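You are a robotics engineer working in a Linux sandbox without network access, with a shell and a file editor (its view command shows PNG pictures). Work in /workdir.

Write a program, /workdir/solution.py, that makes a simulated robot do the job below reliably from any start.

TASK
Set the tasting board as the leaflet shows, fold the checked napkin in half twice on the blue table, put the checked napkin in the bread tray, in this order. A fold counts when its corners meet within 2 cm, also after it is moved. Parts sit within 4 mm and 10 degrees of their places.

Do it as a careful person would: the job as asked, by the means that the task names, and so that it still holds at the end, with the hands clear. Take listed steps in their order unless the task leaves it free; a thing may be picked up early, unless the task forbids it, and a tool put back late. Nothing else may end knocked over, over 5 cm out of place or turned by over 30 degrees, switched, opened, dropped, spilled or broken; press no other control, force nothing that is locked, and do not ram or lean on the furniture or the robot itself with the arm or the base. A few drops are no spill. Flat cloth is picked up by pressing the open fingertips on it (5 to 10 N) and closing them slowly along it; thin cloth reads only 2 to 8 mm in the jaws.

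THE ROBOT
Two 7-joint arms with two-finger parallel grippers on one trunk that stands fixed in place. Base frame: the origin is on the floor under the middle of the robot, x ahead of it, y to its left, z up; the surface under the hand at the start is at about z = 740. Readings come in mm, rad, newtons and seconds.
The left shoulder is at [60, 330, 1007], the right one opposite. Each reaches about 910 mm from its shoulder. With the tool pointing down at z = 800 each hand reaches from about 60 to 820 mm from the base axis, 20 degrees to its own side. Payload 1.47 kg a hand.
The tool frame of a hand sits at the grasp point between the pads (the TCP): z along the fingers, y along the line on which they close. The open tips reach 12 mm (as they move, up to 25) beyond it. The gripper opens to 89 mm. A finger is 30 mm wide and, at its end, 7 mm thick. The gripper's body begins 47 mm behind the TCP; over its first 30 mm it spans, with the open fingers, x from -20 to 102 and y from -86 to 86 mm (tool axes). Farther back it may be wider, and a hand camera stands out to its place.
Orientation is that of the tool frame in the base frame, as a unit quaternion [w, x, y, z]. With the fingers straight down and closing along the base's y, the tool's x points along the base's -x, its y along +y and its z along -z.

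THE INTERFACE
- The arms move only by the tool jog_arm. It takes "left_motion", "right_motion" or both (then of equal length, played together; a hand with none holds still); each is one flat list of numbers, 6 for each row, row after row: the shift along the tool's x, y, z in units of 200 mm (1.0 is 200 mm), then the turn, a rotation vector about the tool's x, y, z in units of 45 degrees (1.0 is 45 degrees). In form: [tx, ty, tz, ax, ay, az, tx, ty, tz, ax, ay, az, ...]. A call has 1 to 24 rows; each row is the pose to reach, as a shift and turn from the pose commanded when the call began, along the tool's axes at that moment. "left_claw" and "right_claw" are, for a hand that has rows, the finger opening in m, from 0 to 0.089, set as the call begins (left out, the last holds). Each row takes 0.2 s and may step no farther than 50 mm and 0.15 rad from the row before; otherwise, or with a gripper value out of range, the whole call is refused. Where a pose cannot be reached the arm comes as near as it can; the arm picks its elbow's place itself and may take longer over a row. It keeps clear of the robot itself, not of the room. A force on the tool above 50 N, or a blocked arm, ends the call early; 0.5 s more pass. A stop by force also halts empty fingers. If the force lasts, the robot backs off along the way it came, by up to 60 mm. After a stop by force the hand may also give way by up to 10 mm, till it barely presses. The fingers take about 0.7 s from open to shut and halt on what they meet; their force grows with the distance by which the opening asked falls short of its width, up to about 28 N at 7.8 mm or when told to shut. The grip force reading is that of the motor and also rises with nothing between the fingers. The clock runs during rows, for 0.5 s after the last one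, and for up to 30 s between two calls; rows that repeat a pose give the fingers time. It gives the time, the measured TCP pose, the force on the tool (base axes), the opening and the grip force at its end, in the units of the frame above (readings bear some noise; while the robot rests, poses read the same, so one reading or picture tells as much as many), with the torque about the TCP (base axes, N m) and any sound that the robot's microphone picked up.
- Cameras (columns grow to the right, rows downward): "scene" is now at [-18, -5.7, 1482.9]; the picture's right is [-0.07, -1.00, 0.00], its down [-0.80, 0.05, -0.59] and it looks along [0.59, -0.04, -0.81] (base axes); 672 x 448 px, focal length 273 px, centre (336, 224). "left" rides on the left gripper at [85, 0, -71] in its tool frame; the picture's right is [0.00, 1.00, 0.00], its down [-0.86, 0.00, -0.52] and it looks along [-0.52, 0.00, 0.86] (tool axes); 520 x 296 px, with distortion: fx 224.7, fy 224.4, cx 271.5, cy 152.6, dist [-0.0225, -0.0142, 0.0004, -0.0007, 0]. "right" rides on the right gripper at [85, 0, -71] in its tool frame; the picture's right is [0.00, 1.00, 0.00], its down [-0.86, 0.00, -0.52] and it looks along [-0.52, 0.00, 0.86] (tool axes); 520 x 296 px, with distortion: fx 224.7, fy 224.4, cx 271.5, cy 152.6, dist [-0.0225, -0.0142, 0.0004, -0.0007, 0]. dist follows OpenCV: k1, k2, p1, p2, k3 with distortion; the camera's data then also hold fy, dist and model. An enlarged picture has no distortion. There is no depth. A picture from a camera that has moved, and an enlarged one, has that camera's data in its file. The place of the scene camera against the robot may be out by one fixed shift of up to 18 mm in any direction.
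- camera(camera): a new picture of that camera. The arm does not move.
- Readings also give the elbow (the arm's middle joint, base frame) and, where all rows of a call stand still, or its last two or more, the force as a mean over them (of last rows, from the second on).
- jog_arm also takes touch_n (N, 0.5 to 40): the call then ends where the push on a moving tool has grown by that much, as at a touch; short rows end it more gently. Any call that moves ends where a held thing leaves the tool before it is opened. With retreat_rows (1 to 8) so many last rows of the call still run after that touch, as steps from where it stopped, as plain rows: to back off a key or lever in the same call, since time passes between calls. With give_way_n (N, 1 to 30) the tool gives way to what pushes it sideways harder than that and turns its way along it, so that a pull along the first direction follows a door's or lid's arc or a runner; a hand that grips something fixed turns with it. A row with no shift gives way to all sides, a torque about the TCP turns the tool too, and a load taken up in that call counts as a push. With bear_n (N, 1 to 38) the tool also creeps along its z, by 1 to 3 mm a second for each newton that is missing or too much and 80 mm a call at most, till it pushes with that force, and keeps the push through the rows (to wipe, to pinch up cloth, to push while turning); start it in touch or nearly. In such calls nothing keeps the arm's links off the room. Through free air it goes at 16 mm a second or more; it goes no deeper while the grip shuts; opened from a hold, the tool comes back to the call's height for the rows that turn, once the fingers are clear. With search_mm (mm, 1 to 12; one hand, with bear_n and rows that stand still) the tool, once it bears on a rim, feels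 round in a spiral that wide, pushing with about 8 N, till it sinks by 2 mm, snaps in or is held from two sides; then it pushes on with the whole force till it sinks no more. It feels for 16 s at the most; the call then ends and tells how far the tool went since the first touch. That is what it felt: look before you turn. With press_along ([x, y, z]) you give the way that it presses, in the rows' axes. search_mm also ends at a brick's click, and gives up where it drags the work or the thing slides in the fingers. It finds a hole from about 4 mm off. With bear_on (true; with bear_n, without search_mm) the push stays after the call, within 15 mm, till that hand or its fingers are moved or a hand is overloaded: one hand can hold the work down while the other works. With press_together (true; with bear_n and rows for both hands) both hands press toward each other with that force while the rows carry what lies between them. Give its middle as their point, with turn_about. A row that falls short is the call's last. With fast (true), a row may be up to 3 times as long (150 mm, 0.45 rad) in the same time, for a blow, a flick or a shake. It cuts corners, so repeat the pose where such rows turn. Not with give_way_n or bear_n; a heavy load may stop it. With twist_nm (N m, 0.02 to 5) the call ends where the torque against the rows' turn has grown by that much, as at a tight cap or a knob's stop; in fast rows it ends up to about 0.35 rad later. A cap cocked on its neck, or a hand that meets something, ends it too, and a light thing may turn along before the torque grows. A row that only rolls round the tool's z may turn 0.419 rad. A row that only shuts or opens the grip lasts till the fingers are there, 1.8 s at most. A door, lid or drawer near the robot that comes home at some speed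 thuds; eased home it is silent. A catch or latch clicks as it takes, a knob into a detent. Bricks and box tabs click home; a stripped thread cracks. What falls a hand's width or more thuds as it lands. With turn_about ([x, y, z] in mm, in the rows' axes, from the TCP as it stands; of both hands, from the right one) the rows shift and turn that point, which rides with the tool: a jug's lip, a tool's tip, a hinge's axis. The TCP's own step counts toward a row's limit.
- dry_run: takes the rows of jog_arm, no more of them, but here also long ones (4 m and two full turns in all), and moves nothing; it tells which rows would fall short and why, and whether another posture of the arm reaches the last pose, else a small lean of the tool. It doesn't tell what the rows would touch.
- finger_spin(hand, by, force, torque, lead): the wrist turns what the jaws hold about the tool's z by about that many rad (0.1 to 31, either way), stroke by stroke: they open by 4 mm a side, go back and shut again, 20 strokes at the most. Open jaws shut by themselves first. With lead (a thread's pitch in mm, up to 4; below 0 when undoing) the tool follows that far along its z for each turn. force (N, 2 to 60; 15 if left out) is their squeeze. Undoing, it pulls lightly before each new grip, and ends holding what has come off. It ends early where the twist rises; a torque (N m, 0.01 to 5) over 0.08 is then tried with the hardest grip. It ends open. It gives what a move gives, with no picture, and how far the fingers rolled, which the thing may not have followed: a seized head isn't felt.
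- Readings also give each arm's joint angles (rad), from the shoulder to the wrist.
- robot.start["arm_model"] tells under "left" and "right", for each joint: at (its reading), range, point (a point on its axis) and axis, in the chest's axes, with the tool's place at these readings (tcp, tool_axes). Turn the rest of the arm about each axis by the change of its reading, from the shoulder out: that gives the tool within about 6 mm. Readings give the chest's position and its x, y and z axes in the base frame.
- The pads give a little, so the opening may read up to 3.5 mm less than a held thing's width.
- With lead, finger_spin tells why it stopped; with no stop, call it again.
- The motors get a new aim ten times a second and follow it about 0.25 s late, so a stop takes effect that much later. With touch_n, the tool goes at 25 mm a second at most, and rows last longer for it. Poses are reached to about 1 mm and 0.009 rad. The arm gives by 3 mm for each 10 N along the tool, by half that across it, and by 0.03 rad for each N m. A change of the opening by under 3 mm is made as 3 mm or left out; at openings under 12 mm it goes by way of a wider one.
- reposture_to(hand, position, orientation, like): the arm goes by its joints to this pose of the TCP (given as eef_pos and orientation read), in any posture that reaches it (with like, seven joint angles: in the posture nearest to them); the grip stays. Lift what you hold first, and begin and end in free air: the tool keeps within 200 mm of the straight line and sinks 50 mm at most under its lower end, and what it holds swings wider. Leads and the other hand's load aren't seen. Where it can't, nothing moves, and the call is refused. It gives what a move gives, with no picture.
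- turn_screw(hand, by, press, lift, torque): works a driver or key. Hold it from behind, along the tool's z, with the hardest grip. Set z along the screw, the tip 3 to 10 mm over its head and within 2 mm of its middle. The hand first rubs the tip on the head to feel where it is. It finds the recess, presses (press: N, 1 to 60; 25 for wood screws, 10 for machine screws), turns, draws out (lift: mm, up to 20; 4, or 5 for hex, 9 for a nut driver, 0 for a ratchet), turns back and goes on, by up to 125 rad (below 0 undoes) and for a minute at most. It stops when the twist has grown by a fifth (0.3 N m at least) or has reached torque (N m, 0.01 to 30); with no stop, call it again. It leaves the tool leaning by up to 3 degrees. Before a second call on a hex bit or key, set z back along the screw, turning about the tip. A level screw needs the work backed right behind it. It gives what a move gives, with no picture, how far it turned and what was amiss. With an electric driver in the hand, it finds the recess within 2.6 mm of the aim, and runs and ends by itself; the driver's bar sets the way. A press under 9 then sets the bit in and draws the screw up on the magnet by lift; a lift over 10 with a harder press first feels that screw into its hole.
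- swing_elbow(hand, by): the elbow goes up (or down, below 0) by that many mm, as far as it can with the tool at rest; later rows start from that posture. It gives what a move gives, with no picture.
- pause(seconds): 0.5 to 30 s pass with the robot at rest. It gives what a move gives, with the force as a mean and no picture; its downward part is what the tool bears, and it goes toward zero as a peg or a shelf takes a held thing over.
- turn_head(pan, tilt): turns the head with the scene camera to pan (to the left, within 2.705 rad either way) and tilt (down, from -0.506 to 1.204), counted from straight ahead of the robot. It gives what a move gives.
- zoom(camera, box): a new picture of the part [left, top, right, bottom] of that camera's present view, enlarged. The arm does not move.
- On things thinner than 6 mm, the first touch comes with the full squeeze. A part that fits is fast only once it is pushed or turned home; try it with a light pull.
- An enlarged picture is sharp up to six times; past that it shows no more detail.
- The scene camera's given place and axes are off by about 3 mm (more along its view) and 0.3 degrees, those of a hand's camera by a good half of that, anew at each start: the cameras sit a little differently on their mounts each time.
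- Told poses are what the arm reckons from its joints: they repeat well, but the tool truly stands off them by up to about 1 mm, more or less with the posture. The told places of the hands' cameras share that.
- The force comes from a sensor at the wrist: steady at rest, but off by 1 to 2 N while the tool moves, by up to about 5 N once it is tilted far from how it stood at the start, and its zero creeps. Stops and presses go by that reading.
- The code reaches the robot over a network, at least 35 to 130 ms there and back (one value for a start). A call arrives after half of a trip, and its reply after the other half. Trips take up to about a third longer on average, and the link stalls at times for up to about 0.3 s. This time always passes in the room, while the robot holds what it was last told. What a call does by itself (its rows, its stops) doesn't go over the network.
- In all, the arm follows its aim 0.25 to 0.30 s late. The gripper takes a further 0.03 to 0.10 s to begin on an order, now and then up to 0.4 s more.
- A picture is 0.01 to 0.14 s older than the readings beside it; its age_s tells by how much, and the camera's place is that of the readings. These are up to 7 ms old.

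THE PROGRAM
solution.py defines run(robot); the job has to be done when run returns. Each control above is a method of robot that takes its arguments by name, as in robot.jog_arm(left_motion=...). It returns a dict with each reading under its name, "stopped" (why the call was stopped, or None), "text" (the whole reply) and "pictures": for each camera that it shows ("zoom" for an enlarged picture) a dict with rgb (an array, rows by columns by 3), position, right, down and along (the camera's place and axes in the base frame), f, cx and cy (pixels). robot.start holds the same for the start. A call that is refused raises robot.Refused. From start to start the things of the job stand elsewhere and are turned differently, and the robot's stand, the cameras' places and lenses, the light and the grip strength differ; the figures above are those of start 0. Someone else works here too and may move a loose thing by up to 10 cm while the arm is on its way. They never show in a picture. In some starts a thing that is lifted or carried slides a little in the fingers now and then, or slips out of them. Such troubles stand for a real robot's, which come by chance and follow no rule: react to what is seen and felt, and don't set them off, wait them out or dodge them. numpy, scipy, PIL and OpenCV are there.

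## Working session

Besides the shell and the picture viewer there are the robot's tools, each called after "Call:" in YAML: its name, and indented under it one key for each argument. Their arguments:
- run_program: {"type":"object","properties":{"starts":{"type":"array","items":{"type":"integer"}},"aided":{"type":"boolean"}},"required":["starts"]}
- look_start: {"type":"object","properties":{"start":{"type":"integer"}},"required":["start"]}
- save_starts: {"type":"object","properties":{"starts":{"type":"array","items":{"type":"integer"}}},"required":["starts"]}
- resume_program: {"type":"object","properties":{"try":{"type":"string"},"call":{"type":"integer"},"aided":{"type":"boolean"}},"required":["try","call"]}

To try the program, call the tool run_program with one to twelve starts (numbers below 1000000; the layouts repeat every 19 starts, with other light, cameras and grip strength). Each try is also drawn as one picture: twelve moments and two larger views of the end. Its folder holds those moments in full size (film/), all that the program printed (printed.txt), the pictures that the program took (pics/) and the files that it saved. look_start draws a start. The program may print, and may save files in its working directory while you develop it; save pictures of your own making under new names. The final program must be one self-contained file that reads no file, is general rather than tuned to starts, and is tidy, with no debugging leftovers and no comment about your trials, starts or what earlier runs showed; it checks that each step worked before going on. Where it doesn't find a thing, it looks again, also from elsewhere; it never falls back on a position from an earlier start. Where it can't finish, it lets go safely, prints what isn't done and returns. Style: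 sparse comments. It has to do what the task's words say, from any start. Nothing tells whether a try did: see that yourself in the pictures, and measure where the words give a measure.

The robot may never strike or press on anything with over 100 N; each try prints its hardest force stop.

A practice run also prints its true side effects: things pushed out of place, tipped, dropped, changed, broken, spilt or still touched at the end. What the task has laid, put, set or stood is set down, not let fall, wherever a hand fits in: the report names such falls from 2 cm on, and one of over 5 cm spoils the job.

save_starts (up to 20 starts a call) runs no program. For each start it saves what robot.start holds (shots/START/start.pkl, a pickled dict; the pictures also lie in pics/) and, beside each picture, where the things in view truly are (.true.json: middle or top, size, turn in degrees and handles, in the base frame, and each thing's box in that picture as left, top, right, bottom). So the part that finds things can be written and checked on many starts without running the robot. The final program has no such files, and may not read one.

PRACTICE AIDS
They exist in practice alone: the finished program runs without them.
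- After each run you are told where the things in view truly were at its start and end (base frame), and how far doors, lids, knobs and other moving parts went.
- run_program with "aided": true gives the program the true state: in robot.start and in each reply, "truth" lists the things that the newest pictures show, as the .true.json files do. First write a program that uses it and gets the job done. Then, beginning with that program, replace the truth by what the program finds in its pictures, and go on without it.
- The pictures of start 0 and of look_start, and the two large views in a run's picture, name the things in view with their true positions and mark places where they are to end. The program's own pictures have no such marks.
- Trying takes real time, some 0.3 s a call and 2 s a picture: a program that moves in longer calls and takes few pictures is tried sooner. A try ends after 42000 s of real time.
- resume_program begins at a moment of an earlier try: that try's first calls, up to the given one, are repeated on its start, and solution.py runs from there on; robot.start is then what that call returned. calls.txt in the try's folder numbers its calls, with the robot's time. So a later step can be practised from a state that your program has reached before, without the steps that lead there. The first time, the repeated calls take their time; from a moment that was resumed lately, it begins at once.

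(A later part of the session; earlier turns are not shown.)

```bash
cd /workdir && cat src/board.py
```

```text
# ---------------------------------------------------------------- setting the board

CLEAR = 915.0


def low_route(survey, start, goal, obstacles, wary=2.5, own=70):
    """Points for the foot of a carried thing: low, and over bare table if it can be, so that a slip does no harm.

    An obstacle is a middle, the distance to keep from it and the height of its top.
    What the survey shows within `own` of the start is the thing itself.
    """
    cells, bare = survey.points[::5, ::5], survey.bare[::5, ::5]
    raised = (survey.board.distance(cells) < 35) | (bare < 26) & (apart(cells, start) >= own)
    height = np.where(raised, BOARD_TOP, TABLE)
    for centre, radius, top in obstacles:
        near = apart(cells, centre) < min(radius, apart(centre, start) - 8, apart(centre, goal) - 8)
        height[near] = np.maximum(height[near], top)
    cost = 1 + wary * np.clip(1 - bare / 45, 0, 1) + np.maximum(height - BOARD_TOP, 0) / 8 + survey.leaflet[::5, ::5]
    index = np.arange(cost.size).reshape(cost.shape)
    links = [(index[1:-1, 1:-1].ravel(), np.roll(index, (i, j), (0, 1))[1:-1, 1:-1].ravel(), math.hypot(i, j))
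             for i, j in itertools.product((-1, 0, 1), repeat=2) if i or j]
    a, b, w = (np.concatenate(v) for v in zip(*[(a, b, d * cost.ravel()[b]) for a, b, d in links]))
    cells = cells.reshape(-1, 3)
    first, last = (np.argmin(np.linalg.norm((cells - p)[:, :2], axis=1)) for p in (start, goal))
    before = dijkstra(sparse.csr_matrix((w, (a, b)), (cost.size,) * 2), indices=first, return_predecessors=True)[1]
    chain = [last]
    while before[chain[0]] >= 0:
        chain.insert(0, before[chain[0]])
    route = np.vstack([start, start, cells[chain[1:-1]], goal, goal])
    route[1:-1] = ndimage.uniform_filter1d(route, 3, axis=0)[1:-1]
    route[:, 2] = ndimage.maximum_filter1d(height.ravel()[[first, first, *chain[1:-1], last, last]], 5) + 14
    return route


def carry_along(arms, route, yaw, below, turn_at=0):
    """Takes the point `below` the TCP along the route, turning to `yaw` at one of its points."""
    before = arms.pose(R)[3]
    poses = [within_reach(R, p, before, below) for p in route[:turn_at + 1]]
    arms.follow({R: poses + [within_reach(R, p, yaw, below) for p in route[turn_at:]]}, step=15)


def settle(arms, goal, below=0.0):
    """Goes to a pose, and on till the readings put the point `below` the TCP in its place."""
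    arms.move({R: goal}, rest=1)
    for _ in range(3):
        error = goal[:3] - arms.tcp(R) + below * (axes(goal) - arms.tool(R))[:, 2]
        if np.linalg.norm(error) < 0.25:
            break
        arms.shift_by([R], error, rest=1)


def rise(arms):
    arms.move({R: within_reach(R, at_height(arms.tcp(R), max(CLEAR, arms.tcp(R)[2])), arms.pose(R)[3])})


def travel(arms, p, yaw, opening):
    rise(arms)
    arms.move({R: within_reach(R, at_height(p, CLEAR), yaw)}, {R: opening})


def camera_room(survey, p, yaw):
    """How far the hand's camera keeps from the leaflet, and the wrist from its stop; negative if they do not."""
    housing = [p - 105 * heading(yaw) + s * heading(yaw + PI / 2) for s in (-35, 35)]
    return min(15 - survey.value(survey.leaflet, housing).max() / 2, 100 * (2.75 - abs(wrap(yaw - middle_yaw(p)))))


def board_yaw(survey, p):
    """The yaw at which the jaws close across the board at p."""
    yaws = [wrist_yaw(survey.board.angle + a, p) for a in (0, PI)]
    return max(yaws, key=lambda yaw: camera_room(survey, p, yaw) + math.cos(yaw) - 0.7 * math.sin(yaw))


def refit_board(arms, view, board, wells, slots):
    """The board by the part of the hand's picture that lies above the fingers; None if it is not there."""
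    view.rgb = view.rgb[:int(view.project(arms.tcp(R) + arms.tool(R) @ [15, 0, 25])[1])]
    board, count = board.fitted(view, (8, 3, 2), wells, slots)
    return board if count >= 20 else None


def press_down(arms, goal, depth, below):
    """Lowers what is held from `goal` till it bears. Returns the depth still missing and where it bears."""
    settle(arms, goal, below)
    force, torque = arms.force(R), arms.torque(R)
    arms.shift_by([R], (depth + 8) * axes(goal)[:, 2], touch_n=2.5, step=4)
    arms.shift_by([R], [0, 0, 0], rest=4, bear_n=4)
    force, torque = arms.force(R) - force, arms.torque(R) - torque
    contact = (np.cross(UP, torque) - below * at_height(force, 0)) / max(force[2], 1)
    return depth - (goal[2] - arms.tcp(R)[2]), contact


def back_up(arms, z):
    arms.move({R: shifted(arms.pose(R), (z - arms.tcp(R)[2]) * UP)}, step=6)


def glass_yaw(survey, glass, wanted):
    """The yaw nearest to `wanted` at which the open fingers and the camera have room at this glass."""
    others = [(g, 28) for g in survey.glasses if apart(g, glass) > 30]
    others += [(top + u * heading(angle), 4) for top, angle in survey.cards.values() for u in (-20, 0, 20)]

    def room(yaw):
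        gaps = [math.hypot(max(abs((p - glass) @ heading(yaw)) - 15, 0),
                           max(abs((p - glass) @ heading(yaw + PI / 2)) - 50, 0)) - r for p, r in others]
        return min(gaps + [camera_room(survey, glass, yaw), 8])

    return max((wrist_yaw(wanted + a, glass) for a in span(-PI, PI, PI / 18)),
               key=lambda yaw: room(yaw) - 0.5 * abs(yaw - wanted))


def pick_glass(arms, rim, yaw):
    """Grips the glass from above. Returns its rim's middle."""
    travel(arms, rim, yaw, 72)
    for _ in range(3):
        arms.move({R: within_reach(R, rim + 50 * UP, yaw)}, rest=1)
        view = arms.look(R, rim, 50)
        rims = [r for z in (TABLE, SEAT, BOARD_TOP) for r in find_rims(view, at_height(rim, z + RIM_HEIGHT), 20)]
        rim = fit_rim(view, max(rims, key=lambda r: r[0])[1]) if rims else None
        if rim is None:
            break
        if apart(rim, arms.tcp(R)) < 5:
            arms.move({R: within_reach(R, rim + 30 * UP, yaw)})
            if arms.move({R: within_reach(R, rim - 5 * UP, yaw)}, touch_n=4):
                break
            arms.grip({R: 42})
            if 46 < arms.width(R) < 57:
                return rim
            arms.grip({R: 72})
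            break
    raise Failed("the glass is not where it was")


def rim_in_hand(arms, view, expected):
    """The middle of the held glass's rim in tool axes."""
    for slid in (0, 8, 16):
        rim = fit_rim(view, arms.tcp(R) + arms.tool(R) @ (expected + slid * UP), 7, 0)
        if rim is not None and arms.width(R) > 46:
            return (rim - arms.tcp(R)) @ arms.tool(R)
    raise Failed("the glass is not in the hand")


def seat_glass(arms, goal, below):
    """Lowers the held glass into the well under it, moving away from wherever it bears on the rim."""
    for _ in range(7):
        missing, contact = press_down(arms, goal, BOARD_TOP + 4 - SEAT, below)
        if missing < 2:
            return
        back_up(arms, goal[2])
        goal = shifted(goal, -unit(contact) * (1.5 if missing < 8 else 2.5))
    raise Failed("the glass does not go into its well")


def place_glass(arms, survey, filled):
    """Stands one more glass in a well. Returns the number of that well."""
    board = survey.board
    empty = [k for k in range(4) if k not in filled]
    survey.search(arms, lambda: survey.loose_glasses(filled))
    loose = survey.loose_glasses(filled)
    glass, k = min(itertools.product(loose, empty), key=lambda pair: apart(pair[0], board.wells[pair[1]]))
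    yaw = board_yaw(survey, board.wells[k])
    rim = pick_glass(arms, glass, glass_yaw(survey, glass, yaw))
    gripped = (rim - arms.tcp(R)) @ arms.tool(R)
    first_seen = rim_in_hand(arms, arms.look(R), gripped)
    others = [g for g in loose if g is not glass] + [board.wells[j] for j in filled]
    obstacles = [(g, 80, SEAT + 90) for g in others]
    obstacles += [(top + u * heading(angle), 44, top[2]) for top, angle in survey.cards.values() for u in (-20, 0, 20)]
    route = low_route(survey, rim, board.wells[k], obstacles)
    edge = max(1, int(np.argmax([board.distance(p) < 60 for p in route])))
    held, way_back = gripped, route[:0]
    try:
        for leg in (route[:edge], route[edge:]):
            room = [min([apart(p, g) for g in others] + [80]) for p in leg]
            carry_along(arms, leg, yaw, held[2] + RIM_HEIGHT, int(np.argmax(room)))
            way_back = np.vstack([leg[::-1], way_back])
            arms.shift_by([R], [0, 0, 0])
            view = arms.look(R)
            held = gripped + rim_in_hand(arms, view, first_seen) - first_seen
            seen = refit_board(arms, view, board, empty, range(4))
            board = seen or board
        if not seen:
            raise Failed("the board is not where it was")
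        below = held[2] + RIM_HEIGHT
        goal = within_reach(R, board.wells[k] + 4 * UP + held[0] * heading(yaw), wrap(board.angle, yaw, PI), below)
        seat_glass(arms, goal, below)
    except Failed:
        if len(way_back) and arms.width(R) > 46:
            carry_along(arms, way_back, arms.pose(R)[3], held[2] + RIM_HEIGHT)
        raise
    arms.grip({R: 66})
    arms.move({R: shifted(arms.pose(R), 62 * UP)}, rest=1)
    expected = at_height(board.wells[k], SEAT + RIM_HEIGHT)
    rim = fit_rim(arms.look(R, expected, 40), expected, 7, 5)
    if rim is None or np.linalg.norm(rim - expected) > 4.5:
        raise Failed("the glass does not stand in its well")
    return k


def hand_room(survey, route, yaw):
    """How far the hand's body keeps from the glasses and the leaflet while the fingertips are on the table."""
    offsets = np.reshape(survey.board.wells, (-1, 1, 3)) - route
    gaps = np.hypot(np.maximum(np.abs(offsets @ heading(yaw) + 41) - 61, 0),
                    np.maximum(np.abs(offsets @ heading(yaw + PI / 2)) - 55, 0))
    return min(gaps.min() - 28, *(camera_room(survey, p, yaw) + 5 for p in route))


def roomy_yaw(survey, route, yaws):
    return max((wrist_yaw(yaw, route[0]) for yaw in yaws),
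               key=lambda yaw: min(hand_room(survey, np.array(route), yaw), 15) - abs(yaw - PI))


def clear_spot(survey, colour):
    """A place on the bare table with room for a leaning hand to its left and right."""
    cells, bare = survey.points[::5, ::5], survey.bare[::5, ::5]
    bare = np.where(apart(cells, survey.cards[colour][0]) < 60, np.maximum(bare, 30), bare)
    room = np.minimum(2 * bare, 80)
    for p in [top for c, (top, _) in survey.cards.items() if c != colour] + survey.board.wells + survey.board.slots:
        offset = p - cells
        room = np.minimum(room, np.hypot(offset[..., 0], offset[..., 1] - offset[..., 1].clip(-150, 230)) - 10)
    return cells.reshape(-1, 3)[np.argmax(room - apart(cells, [480, -300]) / 8)]


def look_at_card(arms, survey, near, colour):
    """The middle of a fallen card as seen from above and, if it lies flat and free, its exact pose."""
    for _ in range(3):
        yaw = roomy_yaw(survey, [near], span(0, 6.2, PI / 12))
        travel(arms, near, yaw, 54)
        arms.move({R: within_reach(R, at_height(near + 40 * heading(yaw), 880), yaw)}, rest=1)
        view = arms.look(R, at_height(near, TABLE), 70)
        face = card_face(view, near, colour)
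        if face is None:
            break
        if apart(face.mean(0), near) < 25:
            return face.mean(0), fit_flat_card(view, face, colour)
        near = face.mean(0)
    raise Failed(f"the {colour} card is not where it was")


def route_on_table(survey, start, goal):
    return low_route(survey, start, goal, [(well, 90, SEAT + 90) for well in survey.board.wells], wary=30)


def drag_card(arms, survey, middle, spot):
    """Draws a fallen card into the open under the shut fingertips."""
    route = route_on_table(survey, middle, spot)
    yaw = roomy_yaw(survey, route, span(0, 6.2, PI / 12))
    travel(arms, middle, yaw, 0)
    arms.move({R: within_reach(R, at_height(middle, SEAT + 95), yaw, 25)})
    if not arms.move({R: within_reach(R, at_height(middle, TABLE - 5), yaw, 25)}, touch_n=2.5) or arms.tcp(R)[2] > 815:
        raise Failed("the fallen card is out of reach")
    arms.shift_by([R], [0, 0, 0], rest=4, bear_n=4)
    for leg in np.array_split(route, math.ceil(len(route) / 10)):
        z = arms.tcp(R)[2] + 25 * arms.tool(R)[2, 2]
        arms.follow({R: [within_reach(R, at_height(p, z), yaw, 25) for p in leg]}, step=6, bear_n=4)


def grip_edges(arms, goal):
    """Takes a flat card by its side edges with the fingertips on the table."""
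    arms.move({R: shifted(goal, 50 * UP)}, {R: 54})
    arms.touch_down({R: goal})
    arms.shift_by([R], [0, 0, 0], rest=3, bear_n=2)
    arms.shift_by([R], 1.0 * UP)
    arms.grip({R: 36})
    if arms.width(R) < 39:
        raise Failed("the card is not in the hand")


def lay_card_ready(arms, survey, colour):
    """Brings a fallen card to a clear spot, flat and with its top to the left. Returns its pose."""
    near, spot = survey.cards[colour][0], clear_spot(survey, colour)
    for _ in range(6):
        middle, flat = look_at_card(arms, survey, near, colour)
        if flat and apart(middle, spot) < 15 and abs(wrap(flat[1] - PI / 2)) < 0.15:
            return flat
        yaw = flat and roomy_yaw(survey, [middle], [flat[1], flat[1] + PI])
        if flat and hand_room(survey, middle[None], yaw) > 12:
            travel(arms, middle, yaw, 54)
            grip_edges(arms, fingertips_at(at_height(flat[0], TABLE), yaw, 54))
            height = arms.tcp(R)[2]
            route = route_on_table(survey, middle, spot)
            arms.follow({R: [pose(at_height(p, height + 12), yaw) for p in route]}, step=15)
            arms.move({R: pose(arms.tcp(R), wrist_yaw(yaw + PI / 2 - flat[1], spot))})
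            arms.shift_by([R], -14 * UP, touch_n=2.5)
            arms.grip({R: 54})
        else:
            drag_card(arms, survey, middle, spot)
        near = spot
    raise Failed(f"the {colour} card cannot be laid flat")


def stand_card(arms, middle, angle):
    """Takes a flat card with a leaning hand and tips it upright. Returns its top edge and direction."""
    up = heading(angle)
    goal = fingertips_at(at_height(middle, TABLE), angle, 54, -up[:2])
    travel(arms, middle, angle, 54)
    arms.move({R: shifted(goal, 130 * UP)})
    grip_edges(arms, goal)
    now, held = arms.pose(R), (middle - 1.5 * UP - arms.tcp(R)) @ arms.tool(R)
    turning = [shifted(now, np.r_[0, 0, 0, 0, a * up[:2]]) for a in np.linspace(0, PI / 2, 14)]
    arms.follow({R: [pose(middle + 35 * UP - axes(P) @ held, P[3], P[4:]) for P in turning]}, step=15, rest=2)
    arms.shift_by([R], -20 * UP, touch_n=2, step=3)
    arms.shift_by([R], [0, 0, 0], rest=4, bear_n=2)
    arms.grip({R: 56})
    arms.shift_by([R], 70 * UP, step=15)
    return at_height(middle, TABLE + CARD_HEIGHT), angle - PI / 2


def find_standing_card(arms, top, angle, colour, yaw):
    """Centres the hand over a card. Returns its top edge and direction, or None if it does not stand there."""
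    travel(arms, top, yaw, 22)
    for height in (870, 845, 845, 845):
        arms.move({R: within_reach(R, at_height(top, height), wrap(angle, yaw, PI))}, rest=1)
        view = arms.look(R, top, 40)
        face, found = card_face(view, top, colour), fit_card(view, top, angle, colour)
        if not found or face is not None and len(face) > 1100:
            return None
        if height < 870 and apart(found[0], top) < 1.5 and abs(found[1] - angle) < 0.03:
            return found
        top, angle = found
    return None


def pick_card(arms, survey, colour, turn):
    """Grips a card by its faces, standing it up first if it has fallen. Returns the middle of its top edge.

    A card in the rack is taken with the hand turned by `turn` against it, so that its front stays in front.
    """
    top, angle = survey.cards[colour]
    in_rack = abs(wrap(angle, -PI / 2, PI) + PI / 2) < 0.4
    yaw = wrist_yaw(wrap(angle, -PI / 2, PI) + turn, top) if in_rack else wrap(angle, middle_yaw(top), PI)
    found = find_standing_card(arms, top, angle, colour, yaw)
    if not found:
        top, angle = stand_card(arms, *lay_card_ready(arms, survey, colour))
        found = find_standing_card(arms, top, angle, colour, wrap(angle, middle_yaw(top), PI))
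    if found:
        top, yaw = found[0], wrap(found[1], arms.pose(R)[3], PI)
        settle(arms, within_reach(R, top + 36 * UP, yaw))
        if not arms.move({R: within_reach(R, top + 8 * UP, yaw)}, touch_n=4):
            arms.grip({R: 0})
            if 1.2 < arms.width(R) < 5:
                return top
        arms.grip({R: 22})
    raise Failed(f"the {colour} card is not where it was")


def slot_in(arms, goal, depth, below):
    """Lowers the held card into the slot under it, feeling for the slot if it bears on the rim."""
    along, across = heading(goal[3]), heading(goal[3] + PI / 2)
    for u, v in ((0, 0), (0, 0.8), (0, -0.8), (1.3, 0), (-1.3, 0), (1.3, 1), (-1.3, 1), (1.3, -1), (-1.3, -1)):
        if press_down(arms, shifted(goal, u * along + v * across), depth, below)[0] < 5:
            return
        back_up(arms, goal[2])
    raise Failed("the card does not go into its slot")


def insert_card(arms, board, k, yaw, below):
    """Stands the held card on the wood beside its slot, looks, and moves it over into the slot."""
    arms.move({R: within_reach(R, board.slots[k] + 7 * board.front + 14 * UP, yaw, below)}, rest=1)
    board = refit_board(arms, arms.look(R), board, [], range(k, 4)) or board
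    beside = within_reach(R, board.slots[k] + 7 * board.front + 12 * UP, wrap(board.angle, yaw, PI), below)
    slid = press_down(arms, beside, 12, below)[0]
    if abs(slid) > 2:
        arms.grip({R: 12})
        arms.grip({R: 0})
    below += slid
    foot, outward = at_height(arms.tcp(R) + below * arms.tool(R)[:, 2], BOARD_TOP), -heading(arms.pose(R)[3])
    try:
        shift, turn = card_to_slot(arms.look(R, foot + 22 * outward, 22), foot, outward, board, k)
        goal = shifted(arms.pose(R), np.r_[shift + 3.5 * UP, turn])
    finally:
        back_up(arms, arms.tcp(R)[2] + 3.5)
    slot_in(arms, goal, BOARD_TOP + 2.5 - SEAT, below)
    return board


def look_at_slot(arms, board, k):
    """The top edge of the card in the k-th slot, or None, and whether it is home; the hand is over that slot."""
    top = at_height(board.slots[k], SEAT + CARD_HEIGHT)
    arms.move({R: within_reach(R, top + 48 * UP, arms.pose(R)[3])})
    arms.grip({R: 22}, rest=1)
    found = fit_card(arms.look(R, top, 35), top, board.angle, list(CARDS)[k])
    return found, bool(found) and abs((found[0] - top) @ board.along) < 5 and apart(found[0], top) < 10


def place_card(arms, survey, k, again):
    """Stands the k-th card in the k-th slot, with the face that was to the front still to the front."""
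    board, colour = survey.board, list(CARDS)[k]
    yaw = board_yaw(survey, board.slots[k])
    if again:
        travel(arms, board.slots[k], yaw, 22)
        found, home = look_at_slot(arms, board, k)
        if home:
            return
        if found and apart(found[0], board.slots[k]) < 15:
            survey.cards[colour] = found
    survey.search(arms, lambda: colour in survey.cards)
    top = pick_card(arms, survey, colour, yaw - board.angle)
    home, below = arms.pose(R), arms.tcp(R)[2] - top[2] + CARD_HEIGHT
    obstacles = [(well, 56, SEAT + 90) for well in board.wells]
    obstacles += [(p + u * heading(a), 32, SEAT + CARD_HEIGHT) for u in (-20, 0, 20) for p, a in
                  [(s, board.angle) for s in board.slots[:k]] + [survey.cards[c] for c in list(CARDS)[k + 1:] if c in survey.cards]]
    route = low_route(survey, top, board.slots[k] + 7 * board.front, obstacles, own=0)
    arms.shift_by([R], 18 * UP, step=6)
    room = [min([apart(p, o[0]) for o in obstacles] + [50]) for p in route]
    carry_along(arms, route, yaw, below, int(np.argmax(room)))
    try:
        board = insert_card(arms, board, k, yaw, below)
    except Failed:
        if arms.width(R) > 1.2:
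            carry_along(arms, route[::-1], home[3], below, len(route) - 1 - int(np.argmax(room)))
            slot_in(arms, shifted(home, 17 * UP), 17, below)
            arms.grip({R: 22})
        raise
    arms.grip({R: 13})
    if not look_at_slot(arms, board, k)[1]:
        raise Failed(f"the {colour} card does not stand in its slot")


def attempt(arms, step, tries=4):
    """Runs a step, and again after a failure; the step is told how often it has failed."""
    for failures in range(tries):
        try:
            return step(failures)
        except (Failed, arms.robot.Refused) as problem:
            make_safe(arms)
            if failures == tries - 1:
                raise Failed(str(problem))
            print(f"{problem}; trying again")


def make_safe(arms):
    """Sets down whatever the hands hold, and raises them."""
    for h in HANDS:
        if arms.last[h + "_grasp_force"] > 8 and arms.width(h) > 1:
            if arms.move({h: shifted(arms.pose(h), (TABLE + 15 - arms.tcp(h)[2]) * UP)}, touch_n=3):
                arms.grip({h: min(arms.width(h) + 14, 89)})
        arms.shift_by([h], max(CLEAR - arms.tcp(h)[2], 0) * UP, give_way_n=25)


def set_board(arms):
    def survey():
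        nonlocal board
        seen = Survey(arms, board)
        board = seen.board
        return seen

    def calibrate(_):
        seen = survey()
        near = board.centre - 70 * X
        travel(arms, near, wrist_yaw(1.5 * PI, near), 89)
        arms.shift_by([R], [0, 0, 0], rest=3)
        close, count = board.fitted(arms.look(R), (25, 12, 5, 2))
        if count < 60:
            raise Failed("the board is not where it was")
        arms.calibrate_scene(seen.view, board.wells + board.slots, close.wells + close.slots)

    board, filled = None, []
    attempt(arms, calibrate)
    for _ in range(4):
        filled.append(attempt(arms, lambda _: place_glass(arms, survey(), filled)))
    for k in range(4):
        attempt(arms, lambda failures: place_card(arms, survey(), k, failures), 5)
```

```bash
cd /workdir && cat src/sight.py
```

```text
# ---------------------------------------------------------------- seeing the board and its parts

BOARD_SIZE, BOARD_TOP, SEAT = (296.0, 108.0), 762.0, 749.0
PLACES = (-108.0, -36.0, 36.0, 108.0)
RIM_RADIUS, RIM_HEIGHT = 24.8, 86.3
CARD_WIDTH, CARD_HEIGHT, RACK_SEAT = 44.0, 50.0, 745.0
CARDS = {"white": (0, 0.3, 0.7), "yellow": (0.3, 1, -0.8), "red": (1, -1, 0), "green": (-0.75, 1, -0.25)}


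def is_table(rgb):
    r, g, b = channels(rgb)
    return (b > 1.3 * r) & (b > 1.15 * g)


def blobs(mask, least):
    labels = ndimage.label(mask)[0]
    return [labels == i for i in 1 + np.flatnonzero(np.bincount(labels.ravel())[1:] > least)]


def hull(mask):
    filled = np.zeros(mask.shape, np.uint8)
    if mask.any():
        cv2.fillConvexPoly(filled, cv2.convexHull(cv2.findNonZero(mask.astype(np.uint8))), 1)
    return filled > 0


def table_top(rgb):
    """The table with all that stands on it, in a picture from above."""
    blue = ndimage.binary_opening(is_table(rgb), iterations=2)
    return hull(np.any([np.zeros_like(blue)] + blobs(blue, blue.sum() / 20), 0))


def has_colour(rgb, colour):
    r, g, b = channels(rgb)
    if colour == "white":
        return (r < 1.14 * g) & (b > 0.79 * g) & (b < 1.12 * g) & (g > 72)
    if colour == "yellow":
        return (b < 0.47 * g) & (r > g) & (r < 1.42 * g) & (g > 50)
    if colour == "red":
        return (r > 2.15 * g) & (r > 50)
    return (g > 1.1 * r) & (g > 1.2 * b)


def fit_edges(view, centre, angle, marks, reaches, play=0.5):
    """Shifts and turns a model till its marks lie on edges; also counts those that do.

    A mark is a point, its outward normal and the mix of log colours that rises across it.
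    """
    points, normals, mixes = (np.array(m, float) for m in zip(*marks))
    for reach in reaches:
        turn = Rotation.from_rotvec(angle * UP)
        p, n, steps = turn.apply(points), turn.apply(normals), span(-reach, reach, 0.2)
        colours = np.log(view.sample(centre + p[:, None] + steps[:, None] * n[:, None]) + 6)
        rise = ndimage.gaussian_filter1d((colours * mixes[:, None]).sum(2), 3, axis=1, order=1)
        clear = (rise.max(1) > 0.015) & view.sees(centre + p, 4)
        if clear.sum() < 12:
            return centre, angle, 0
        found = np.array([peak(r) for r in rise]) * 0.2 - reach
        change, good = robust_solve(np.c_[n[:, :2], np.cross(p, n)[:, 2]][clear], found[clear], play)
        centre, angle = centre + [*change[:2], 0], angle + change[2]
    return centre, angle, good.sum()


def outline_marks(view, centre, angle, size):
    """Marks on the silhouette of a wooden block that stands on the table, its top's middle at `centre`."""
    marks = []
    for n, t, depth, length in ((X, Y, *size), (-X, Y, *size), (Y, X, *size[::-1]), (-Y, X, *size[::-1])):
        facing = (view.eye - centre) @ heading(angle + bearing(n)) > depth / 2
        edge = n * depth / 2 + facing * (TABLE - centre[2]) * UP
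        marks += [(edge + s * t, n, [-0.5, 0, 0.5]) for s in span(24 - length / 2, length / 2 - 24, 6)]
    return marks


def find_block(view, size, top):
    """Middle and turn of the wooden block of that size on the blue table."""
    points = grid((top + TABLE) / 2 * UP, X, span(100, 1000, 4), Y, span(-850, 850, 4))
    rgb = view.sample(points)
    r, g, b = channels(rgb)
    wood = ((r > 1.3 * b) & (g > 1.08 * b) & (r < 2.2 * g) & table_top(rgb)).astype(np.float32)
    table = is_table(rgb).astype(np.float32)
    offsets = grid(np.zeros(3), X, span(-220, 220, 4), Y, span(-220, 220, 4))
    best = (0.0, None, None)
    for angle in span(0, PI, PI / 45):
        out = np.max([np.abs(offsets @ heading(angle + a)) - s / 2 for a, s in zip((0, PI / 2), size)], 0)
        inside, band = (m.astype(np.float32) / m.sum() for m in (out < 0, (out > 6) & (out < 26)))
        score = cv2.filter2D(wood, -1, inside - band) + 0.3 * cv2.filter2D(table, -1, band)
        if score.max() > best[0]:
            best = (score.max(), at_height(points.reshape(-1, 3)[score.argmax()], top), angle)
    if best[0] < 0.55:
        raise Failed("the board or the tray is not in sight")
    return best[1:]


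class Board:
    """The tasting board: `along` runs from the first place to the last, `front` to the slots."""

    def __init__(self, centre, angle):
        self.centre, self.angle = centre, angle
        self.along, self.front = heading(angle), heading(angle - PI / 2)
        self.wells = [centre + u * self.along - 16 * self.front for u in PLACES]
        self.slots = [centre + u * self.along + 40 * self.front for u in PLACES]

    def distance(self, p):
        """How far p is outside the board's outline."""
        return np.max([abs((p - self.centre) @ a) - s / 2 for a, s in zip((self.along, self.front), BOARD_SIZE)], 0)

    def fitted(self, view, reaches, wells=range(4), slots=range(4)):
        """The board set on its outline and on those wells and slots, and how well it fits."""
        dark = [1 / 3] * 3
        marks = outline_marks(view, self.centre, self.angle, BOARD_SIZE)
        for k in wells:
            marks += [([PLACES[k], 16, 0] + 23.5 * heading(a), heading(a), dark) for a in span(0, 6.1, PI / 14)]
        for k, s in itertools.product(slots, (-1, 1)):
            marks += [([PLACES[k] + u, s * 2.25 - 40, 0], s * Y, dark) for u in span(-20, 20, 2.5)]
            marks += [([PLACES[k] + s * 23, v - 40, 0], s * X, dark) for v in span(-1.2, 1.2, 0.3)]
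        centre, angle, count = fit_edges(view, self.centre, self.angle, marks, reaches)
        return Board(centre, angle), count


def goldness(rgb):
    return np.log((rgb[..., 1] + 6) / (rgb[..., 2] + 6))


def find_rims(view, centre, radius):
    """Clearness and middle of the level gold rims at the height of `centre`, the clearest first."""
    steps = span(-radius - 30, radius + 30)
    points = grid(centre, X, steps, Y, steps)
    gold = cv2.GaussianBlur(goldness(view.sample(points)), (0, 0), 0.6)
    score = np.zeros_like(gold)
    for a in span(0, 6.2, PI / 20):
        inner, on, outer = (np.roll(gold, -np.round((RIM_RADIUS + d) * heading(a)[:2]).astype(int), (0, 1))
                            for d in (-3.5, 0, 3.5))
        score += np.clip(on - np.maximum(inner, outer), -0.05, 0.1) / 4
    score = cv2.GaussianBlur(score, (0, 0), 0.5)[30:-30, 30:-30]
    points, rims = points[30:-30, 30:-30], []
    while score.max() > 0.25:
        rims.append((score.max(), points.reshape(-1, 3)[score.argmax()]))
        score[np.linalg.norm(points - rims[-1][1], axis=2) < 35] = 0
    return rims


def fit_rim(view, centre, reach=5.0, tolerance=3.0):
    """The middle of the rim near `centre`, or None. Its size tells if it is at another height."""
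    height = centre[2]
    normals = np.array([heading(a) for a in span(0, 6.2, PI / 36)])
    for reach in (reach, 3.0, 2.0):
        steps = span(-reach - 3, reach + 3, 0.2)
        gold = goldness(view.sample(centre + (RIM_RADIUS + steps)[:, None] * normals[:, None]))
        ridge = -ndimage.gaussian_filter1d(gold, 5, axis=1, order=2)[:, 15:-15]
        clear = (ridge.max(1) > 0.001) & view.sees(centre + (RIM_RADIUS + reach) * normals, 4)
        if clear.sum() < 20:
            return None
        found = np.array([peak(r) for r in ridge]) * 0.2 - reach
        change, good = robust_solve(np.c_[normals[:, :2], np.ones(len(found))][clear], found[clear], 0.5)
        centre = view.eye + (centre + [*change[:2], 0] - view.eye) * RIM_RADIUS / (RIM_RADIUS + change[2])
    if abs(centre[2] - height) < tolerance:
        centre = view.at_height(centre, height)
    return centre if good.sum() >= 24 else None


def standing_card(view, patch):
    """The middle and direction of the top edge of an upright card that covers these points of the table."""
    top = RACK_SEAT + CARD_HEIGHT
    middle = view.at_height(patch.mean(0), top - 17)
    upright = view.at_height(middle + 17 * UP, patch[0, 2]) - view.at_height(middle - 17 * UP, patch[0, 2])
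    spread = 12 * np.cov(patch[:, :2].T) - np.outer(upright[:2], upright[:2])
    return at_height(middle, top), bearing(np.linalg.eigh(spread)[1][:, 1])


def fit_card(view, top, angle, colour):
    """The middle and direction of a standing card's top edge, seen edge-on from above; or None."""
    def level(along, across):
        points = grid(top, heading(away), along, heading(away + PI / 2), across)
        return np.log(view.sample(points) + 6) @ CARDS[colour]

    away, fall = wrap(angle, bearing(top - view.eye), PI), -np.array(CARDS[colour])
    sides = [([u, s * 1.5, 0], s * Y, fall) for s in (-1, 1) for u in span(-16, 14, 2)]
    end = [([CARD_WIDTH / 2, v, 0], X, fall) for v in span(-0.8, 0.8, 0.2)]
    across = ndimage.gaussian_filter1d(level(span(-12, 8), span(-15, 15, 0.5)).mean(0), 2)
    top = top + (peak(across) / 2 - 15) * heading(away + PI / 2)
    top, away, _ = fit_edges(view, top, away, sides, (3,), 1.2)
    along = level(span(0, 45, 0.5), span(-0.5, 0.5, 0.5)).mean(1)
    top = top + (np.argmax(along < np.median(along[:16]) - 0.25) / 2 - CARD_WIDTH / 2) * heading(away)
    top, away, count = fit_edges(view, top, away, sides + end, (2.5, 2), 1.2)
    return (top, wrap(away, angle, PI)) if count >= 24 else None


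def card_face(view, near, colour):
    """The points of the table's level at which a picture shows the card's colour."""
    points = grid(at_height(near, TABLE + 3), X, span(-70, 70), Y, span(-70, 70))
    mask = ndimage.binary_opening(has_colour(view.sample(points), colour), iterations=2)
    patches = [points[m] for m in blobs(ndimage.binary_closing(mask, iterations=2), 300)]
    return min(patches, key=lambda p: apart(p.mean(0), near)) if patches else None


def fit_flat_card(view, face, colour):
    """The middle of a card that lies flat on the bare table and the way to its top, where the print is; or None."""
    fall = -np.array(CARDS[colour])
    marks = [([s * CARD_HEIGHT / 2, v, 0], s * X, fall) for s in (-1, 1) for v in span(-18, 18, 3)]
    marks += [([u, s * CARD_WIDTH / 2, 0], s * Y, fall) for s in (-1, 1) for u in span(-18, 18, 3)]
    turn = math.radians(cv2.minAreaRect(face[:, :2].astype(np.float32))[2])
    fits = [fit_edges(view, face.mean(0), turn + a, marks, (7, 3, 2)) for a in (0, PI / 2)]
    middle, angle, count = max(fits, key=lambda fit: fit[2])
    up, side = heading(angle), heading(angle + PI / 2)
    around = is_table(view.sample(grid(middle, up, span(-30, 30, 3), side, [-40, -30, 30, 40])))
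    if count < 32 or around.mean() < 0.8:
        return None
    face = np.log(view.sample(grid(middle, up, span(-21, 21, 0.5), side, span(-18, 18, 0.5))) + 6)
    ink = np.square(face - np.median(face, (0, 1))).sum((1, 2))
    return middle, angle + (PI if ink[:42].sum() > ink[43:].sum() else 0)


def stripe_end(view, p, along, mix, play):
    """The end of a level stripe of card thickness that runs back from near p, within `play` to the side."""
    across, us, vs = np.cross(UP, along), span(-16, 10, 0.2), span(-play - 2.6, play + 2.6, 0.2)
    level = np.log(view.sample(grid(p, along, us, across, vs)) + 20) @ mix
    rise = ndimage.gaussian_filter1d(level[10:45].mean(0), 2, order=1)
    side = 13 + peak(rise[5:-21] - rise[21:-5])
    fall = -ndimage.gaussian_filter1d(level[:, round(side) - 3:round(side) + 4].mean(1), 2, order=1)
    if fall.max() < 0.02:
        raise Failed("the card is not beside its slot")
    return p + (us[0] + 0.2 * peak(fall)) * along + (vs[0] + 0.2 * side) * across


def card_to_slot(view, foot, outward, board, k):
    """The shift and turn that take a card, which stands on the wood beside its slot, over that slot.

    Both are measured at their ends that face the camera; `outward` points that way along the card.
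    """
    front = [([u, -BOARD_SIZE[1] / 2, 0], -Y, [-0.5, 0, 0.5]) for u in span(-144, 144, 1.5)]
    board = Board(*fit_edges(view, board.centre, board.angle, front, (6, 2))[:2])
    turn = wrap(board.angle - bearing(outward), 0, PI)
    along = heading(bearing(outward) + turn)
    card = stripe_end(view, foot + CARD_WIDTH / 2 * outward, outward, list(CARDS.values())[k], 3)
    slot = stripe_end(view, board.slots[k] + 23 * along, along, [-0.5, -0.5, 0], 0)
    return (slot - 23 * along) - (card - CARD_WIDTH / 2 * outward), turn


def find_board(view, before):
    """The board as the scene camera sees it, the same way round as before."""
    centre, angle = find_block(view, BOARD_SIZE, BOARD_TOP)
    guesses = [Board(centre, angle), Board(centre, angle + PI)]
    if before:
        guesses = [Board(centre, wrap(angle, before.angle, PI)), before]
    board, count = max((g.fitted(view, (12, 5, 2)) for g in guesses), key=lambda fit: fit[1])
    if count < (50 if before else 110):
        raise Failed("the board is not in sight")
    return board


class Survey:
    """The right half of the table: the board, the glasses, the cards and the room between them."""

    def __init__(self, arms, board=None):
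        arms.park(["right"], {"right": 1.5 * PI})
        self.middle = middle = np.array([500.0, -360.0, TABLE])
        self.view = view = arms.look("scene", [middle, middle + 100 * UP], 320, tiles=2)
        self.board = find_board(view, board)
        self.points = grid(middle, X, span(-380, 380, 2), Y, span(-380, 380, 2))
        rgb = view.sample(self.points)
        self.bare = 2 * ndimage.distance_transform_edt(ndimage.binary_closing(is_table(rgb), iterations=2))
        self.table = table_top(rgb)
        napkin = Cloth(view, middle, 380, 2.0)
        self.free = ~(ndimage.binary_dilation(napkin.mask, iterations=4) & (napkin.area > 4000))
        behind = self.points[..., 0] > self.board.centre[0] - 60
        paper = has_colour(rgb, "white") & self.table & self.free & behind & ~self.through_glasses(view)
        paper = largest(ndimage.binary_closing(ndimage.binary_opening(paper, iterations=2), iterations=5))
        paper = hull(paper) & (paper.sum() > 1200)
        self.leaflet = 2 * ndimage.distance_transform_edt(paper)
        self.free &= ~ndimage.binary_dilation(paper, iterations=3)
        self.glasses, self.cards = [], {}
        self.add(view)

    def through_glasses(self, view):
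        heights = span(SEAT, SEAT + 90, 10)
        return np.any([apart(view.at_height(self.points, z), well) < 31 for z in heights for well in self.board.wells], 0)

    def add(self, view):
        """Notes the glasses and cards in a picture that are not known yet."""
        for _, rim in find_rims(view, self.middle + RIM_HEIGHT * UP, 380):
            raised = view.at_height(rim, SEAT + RIM_HEIGHT)
            rim = raised if self.board.distance(raised) < 0 else rim
            if len(self.glasses) < 4 and all(apart(rim, g) > 40 for g in self.glasses):
                self.glasses.append(rim)
        rgb = view.sample(self.points)
        for colour in CARDS.keys() - self.cards.keys():
            mask = has_colour(rgb, colour) & self.free
            if colour == "white":
                mask &= ~self.through_glasses(view)
            mask = ndimage.binary_opening(ndimage.binary_closing(mask, iterations=2), iterations=2)
            patches = [m for m in blobs(mask, 60) if m.sum() < 900 and self.table[m].all()]
            if patches:
                patch = self.points[max(patches, key=lambda m: np.sum(rgb[m].max(1) - 80 * (colour == "white")))]
                self.cards[colour] = standing_card(view, patch)

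    def loose_glasses(self, filled):
        return [g for g in self.glasses if all(apart(g, self.board.wells[k]) > 35 for k in filled)]

    def search(self, arms, found):
        """Goes over the table with the hand's camera till `found` holds."""
        for x, y in ((350, -560), (350, -400), (350, -240), (620, -240), (620, -400), (620, -560)):
            if found():
                return
            rise(arms)
            arms.move({"right": within_reach("right", np.array([x, y, 990.0]), 1.5 * PI)}, {"right": 89}, rest=2)
            self.add(arms.look("right"))
        if not found():
            raise Failed("a glass or card is not in sight")

    def value(self, image, p):
        index = (np.asarray(p) - self.points[0, 0])[..., :2] / 2
        return ndimage.map_coordinates(image, np.moveaxis(np.atleast_2d(index), -1, 0), order=1, mode="nearest")
```

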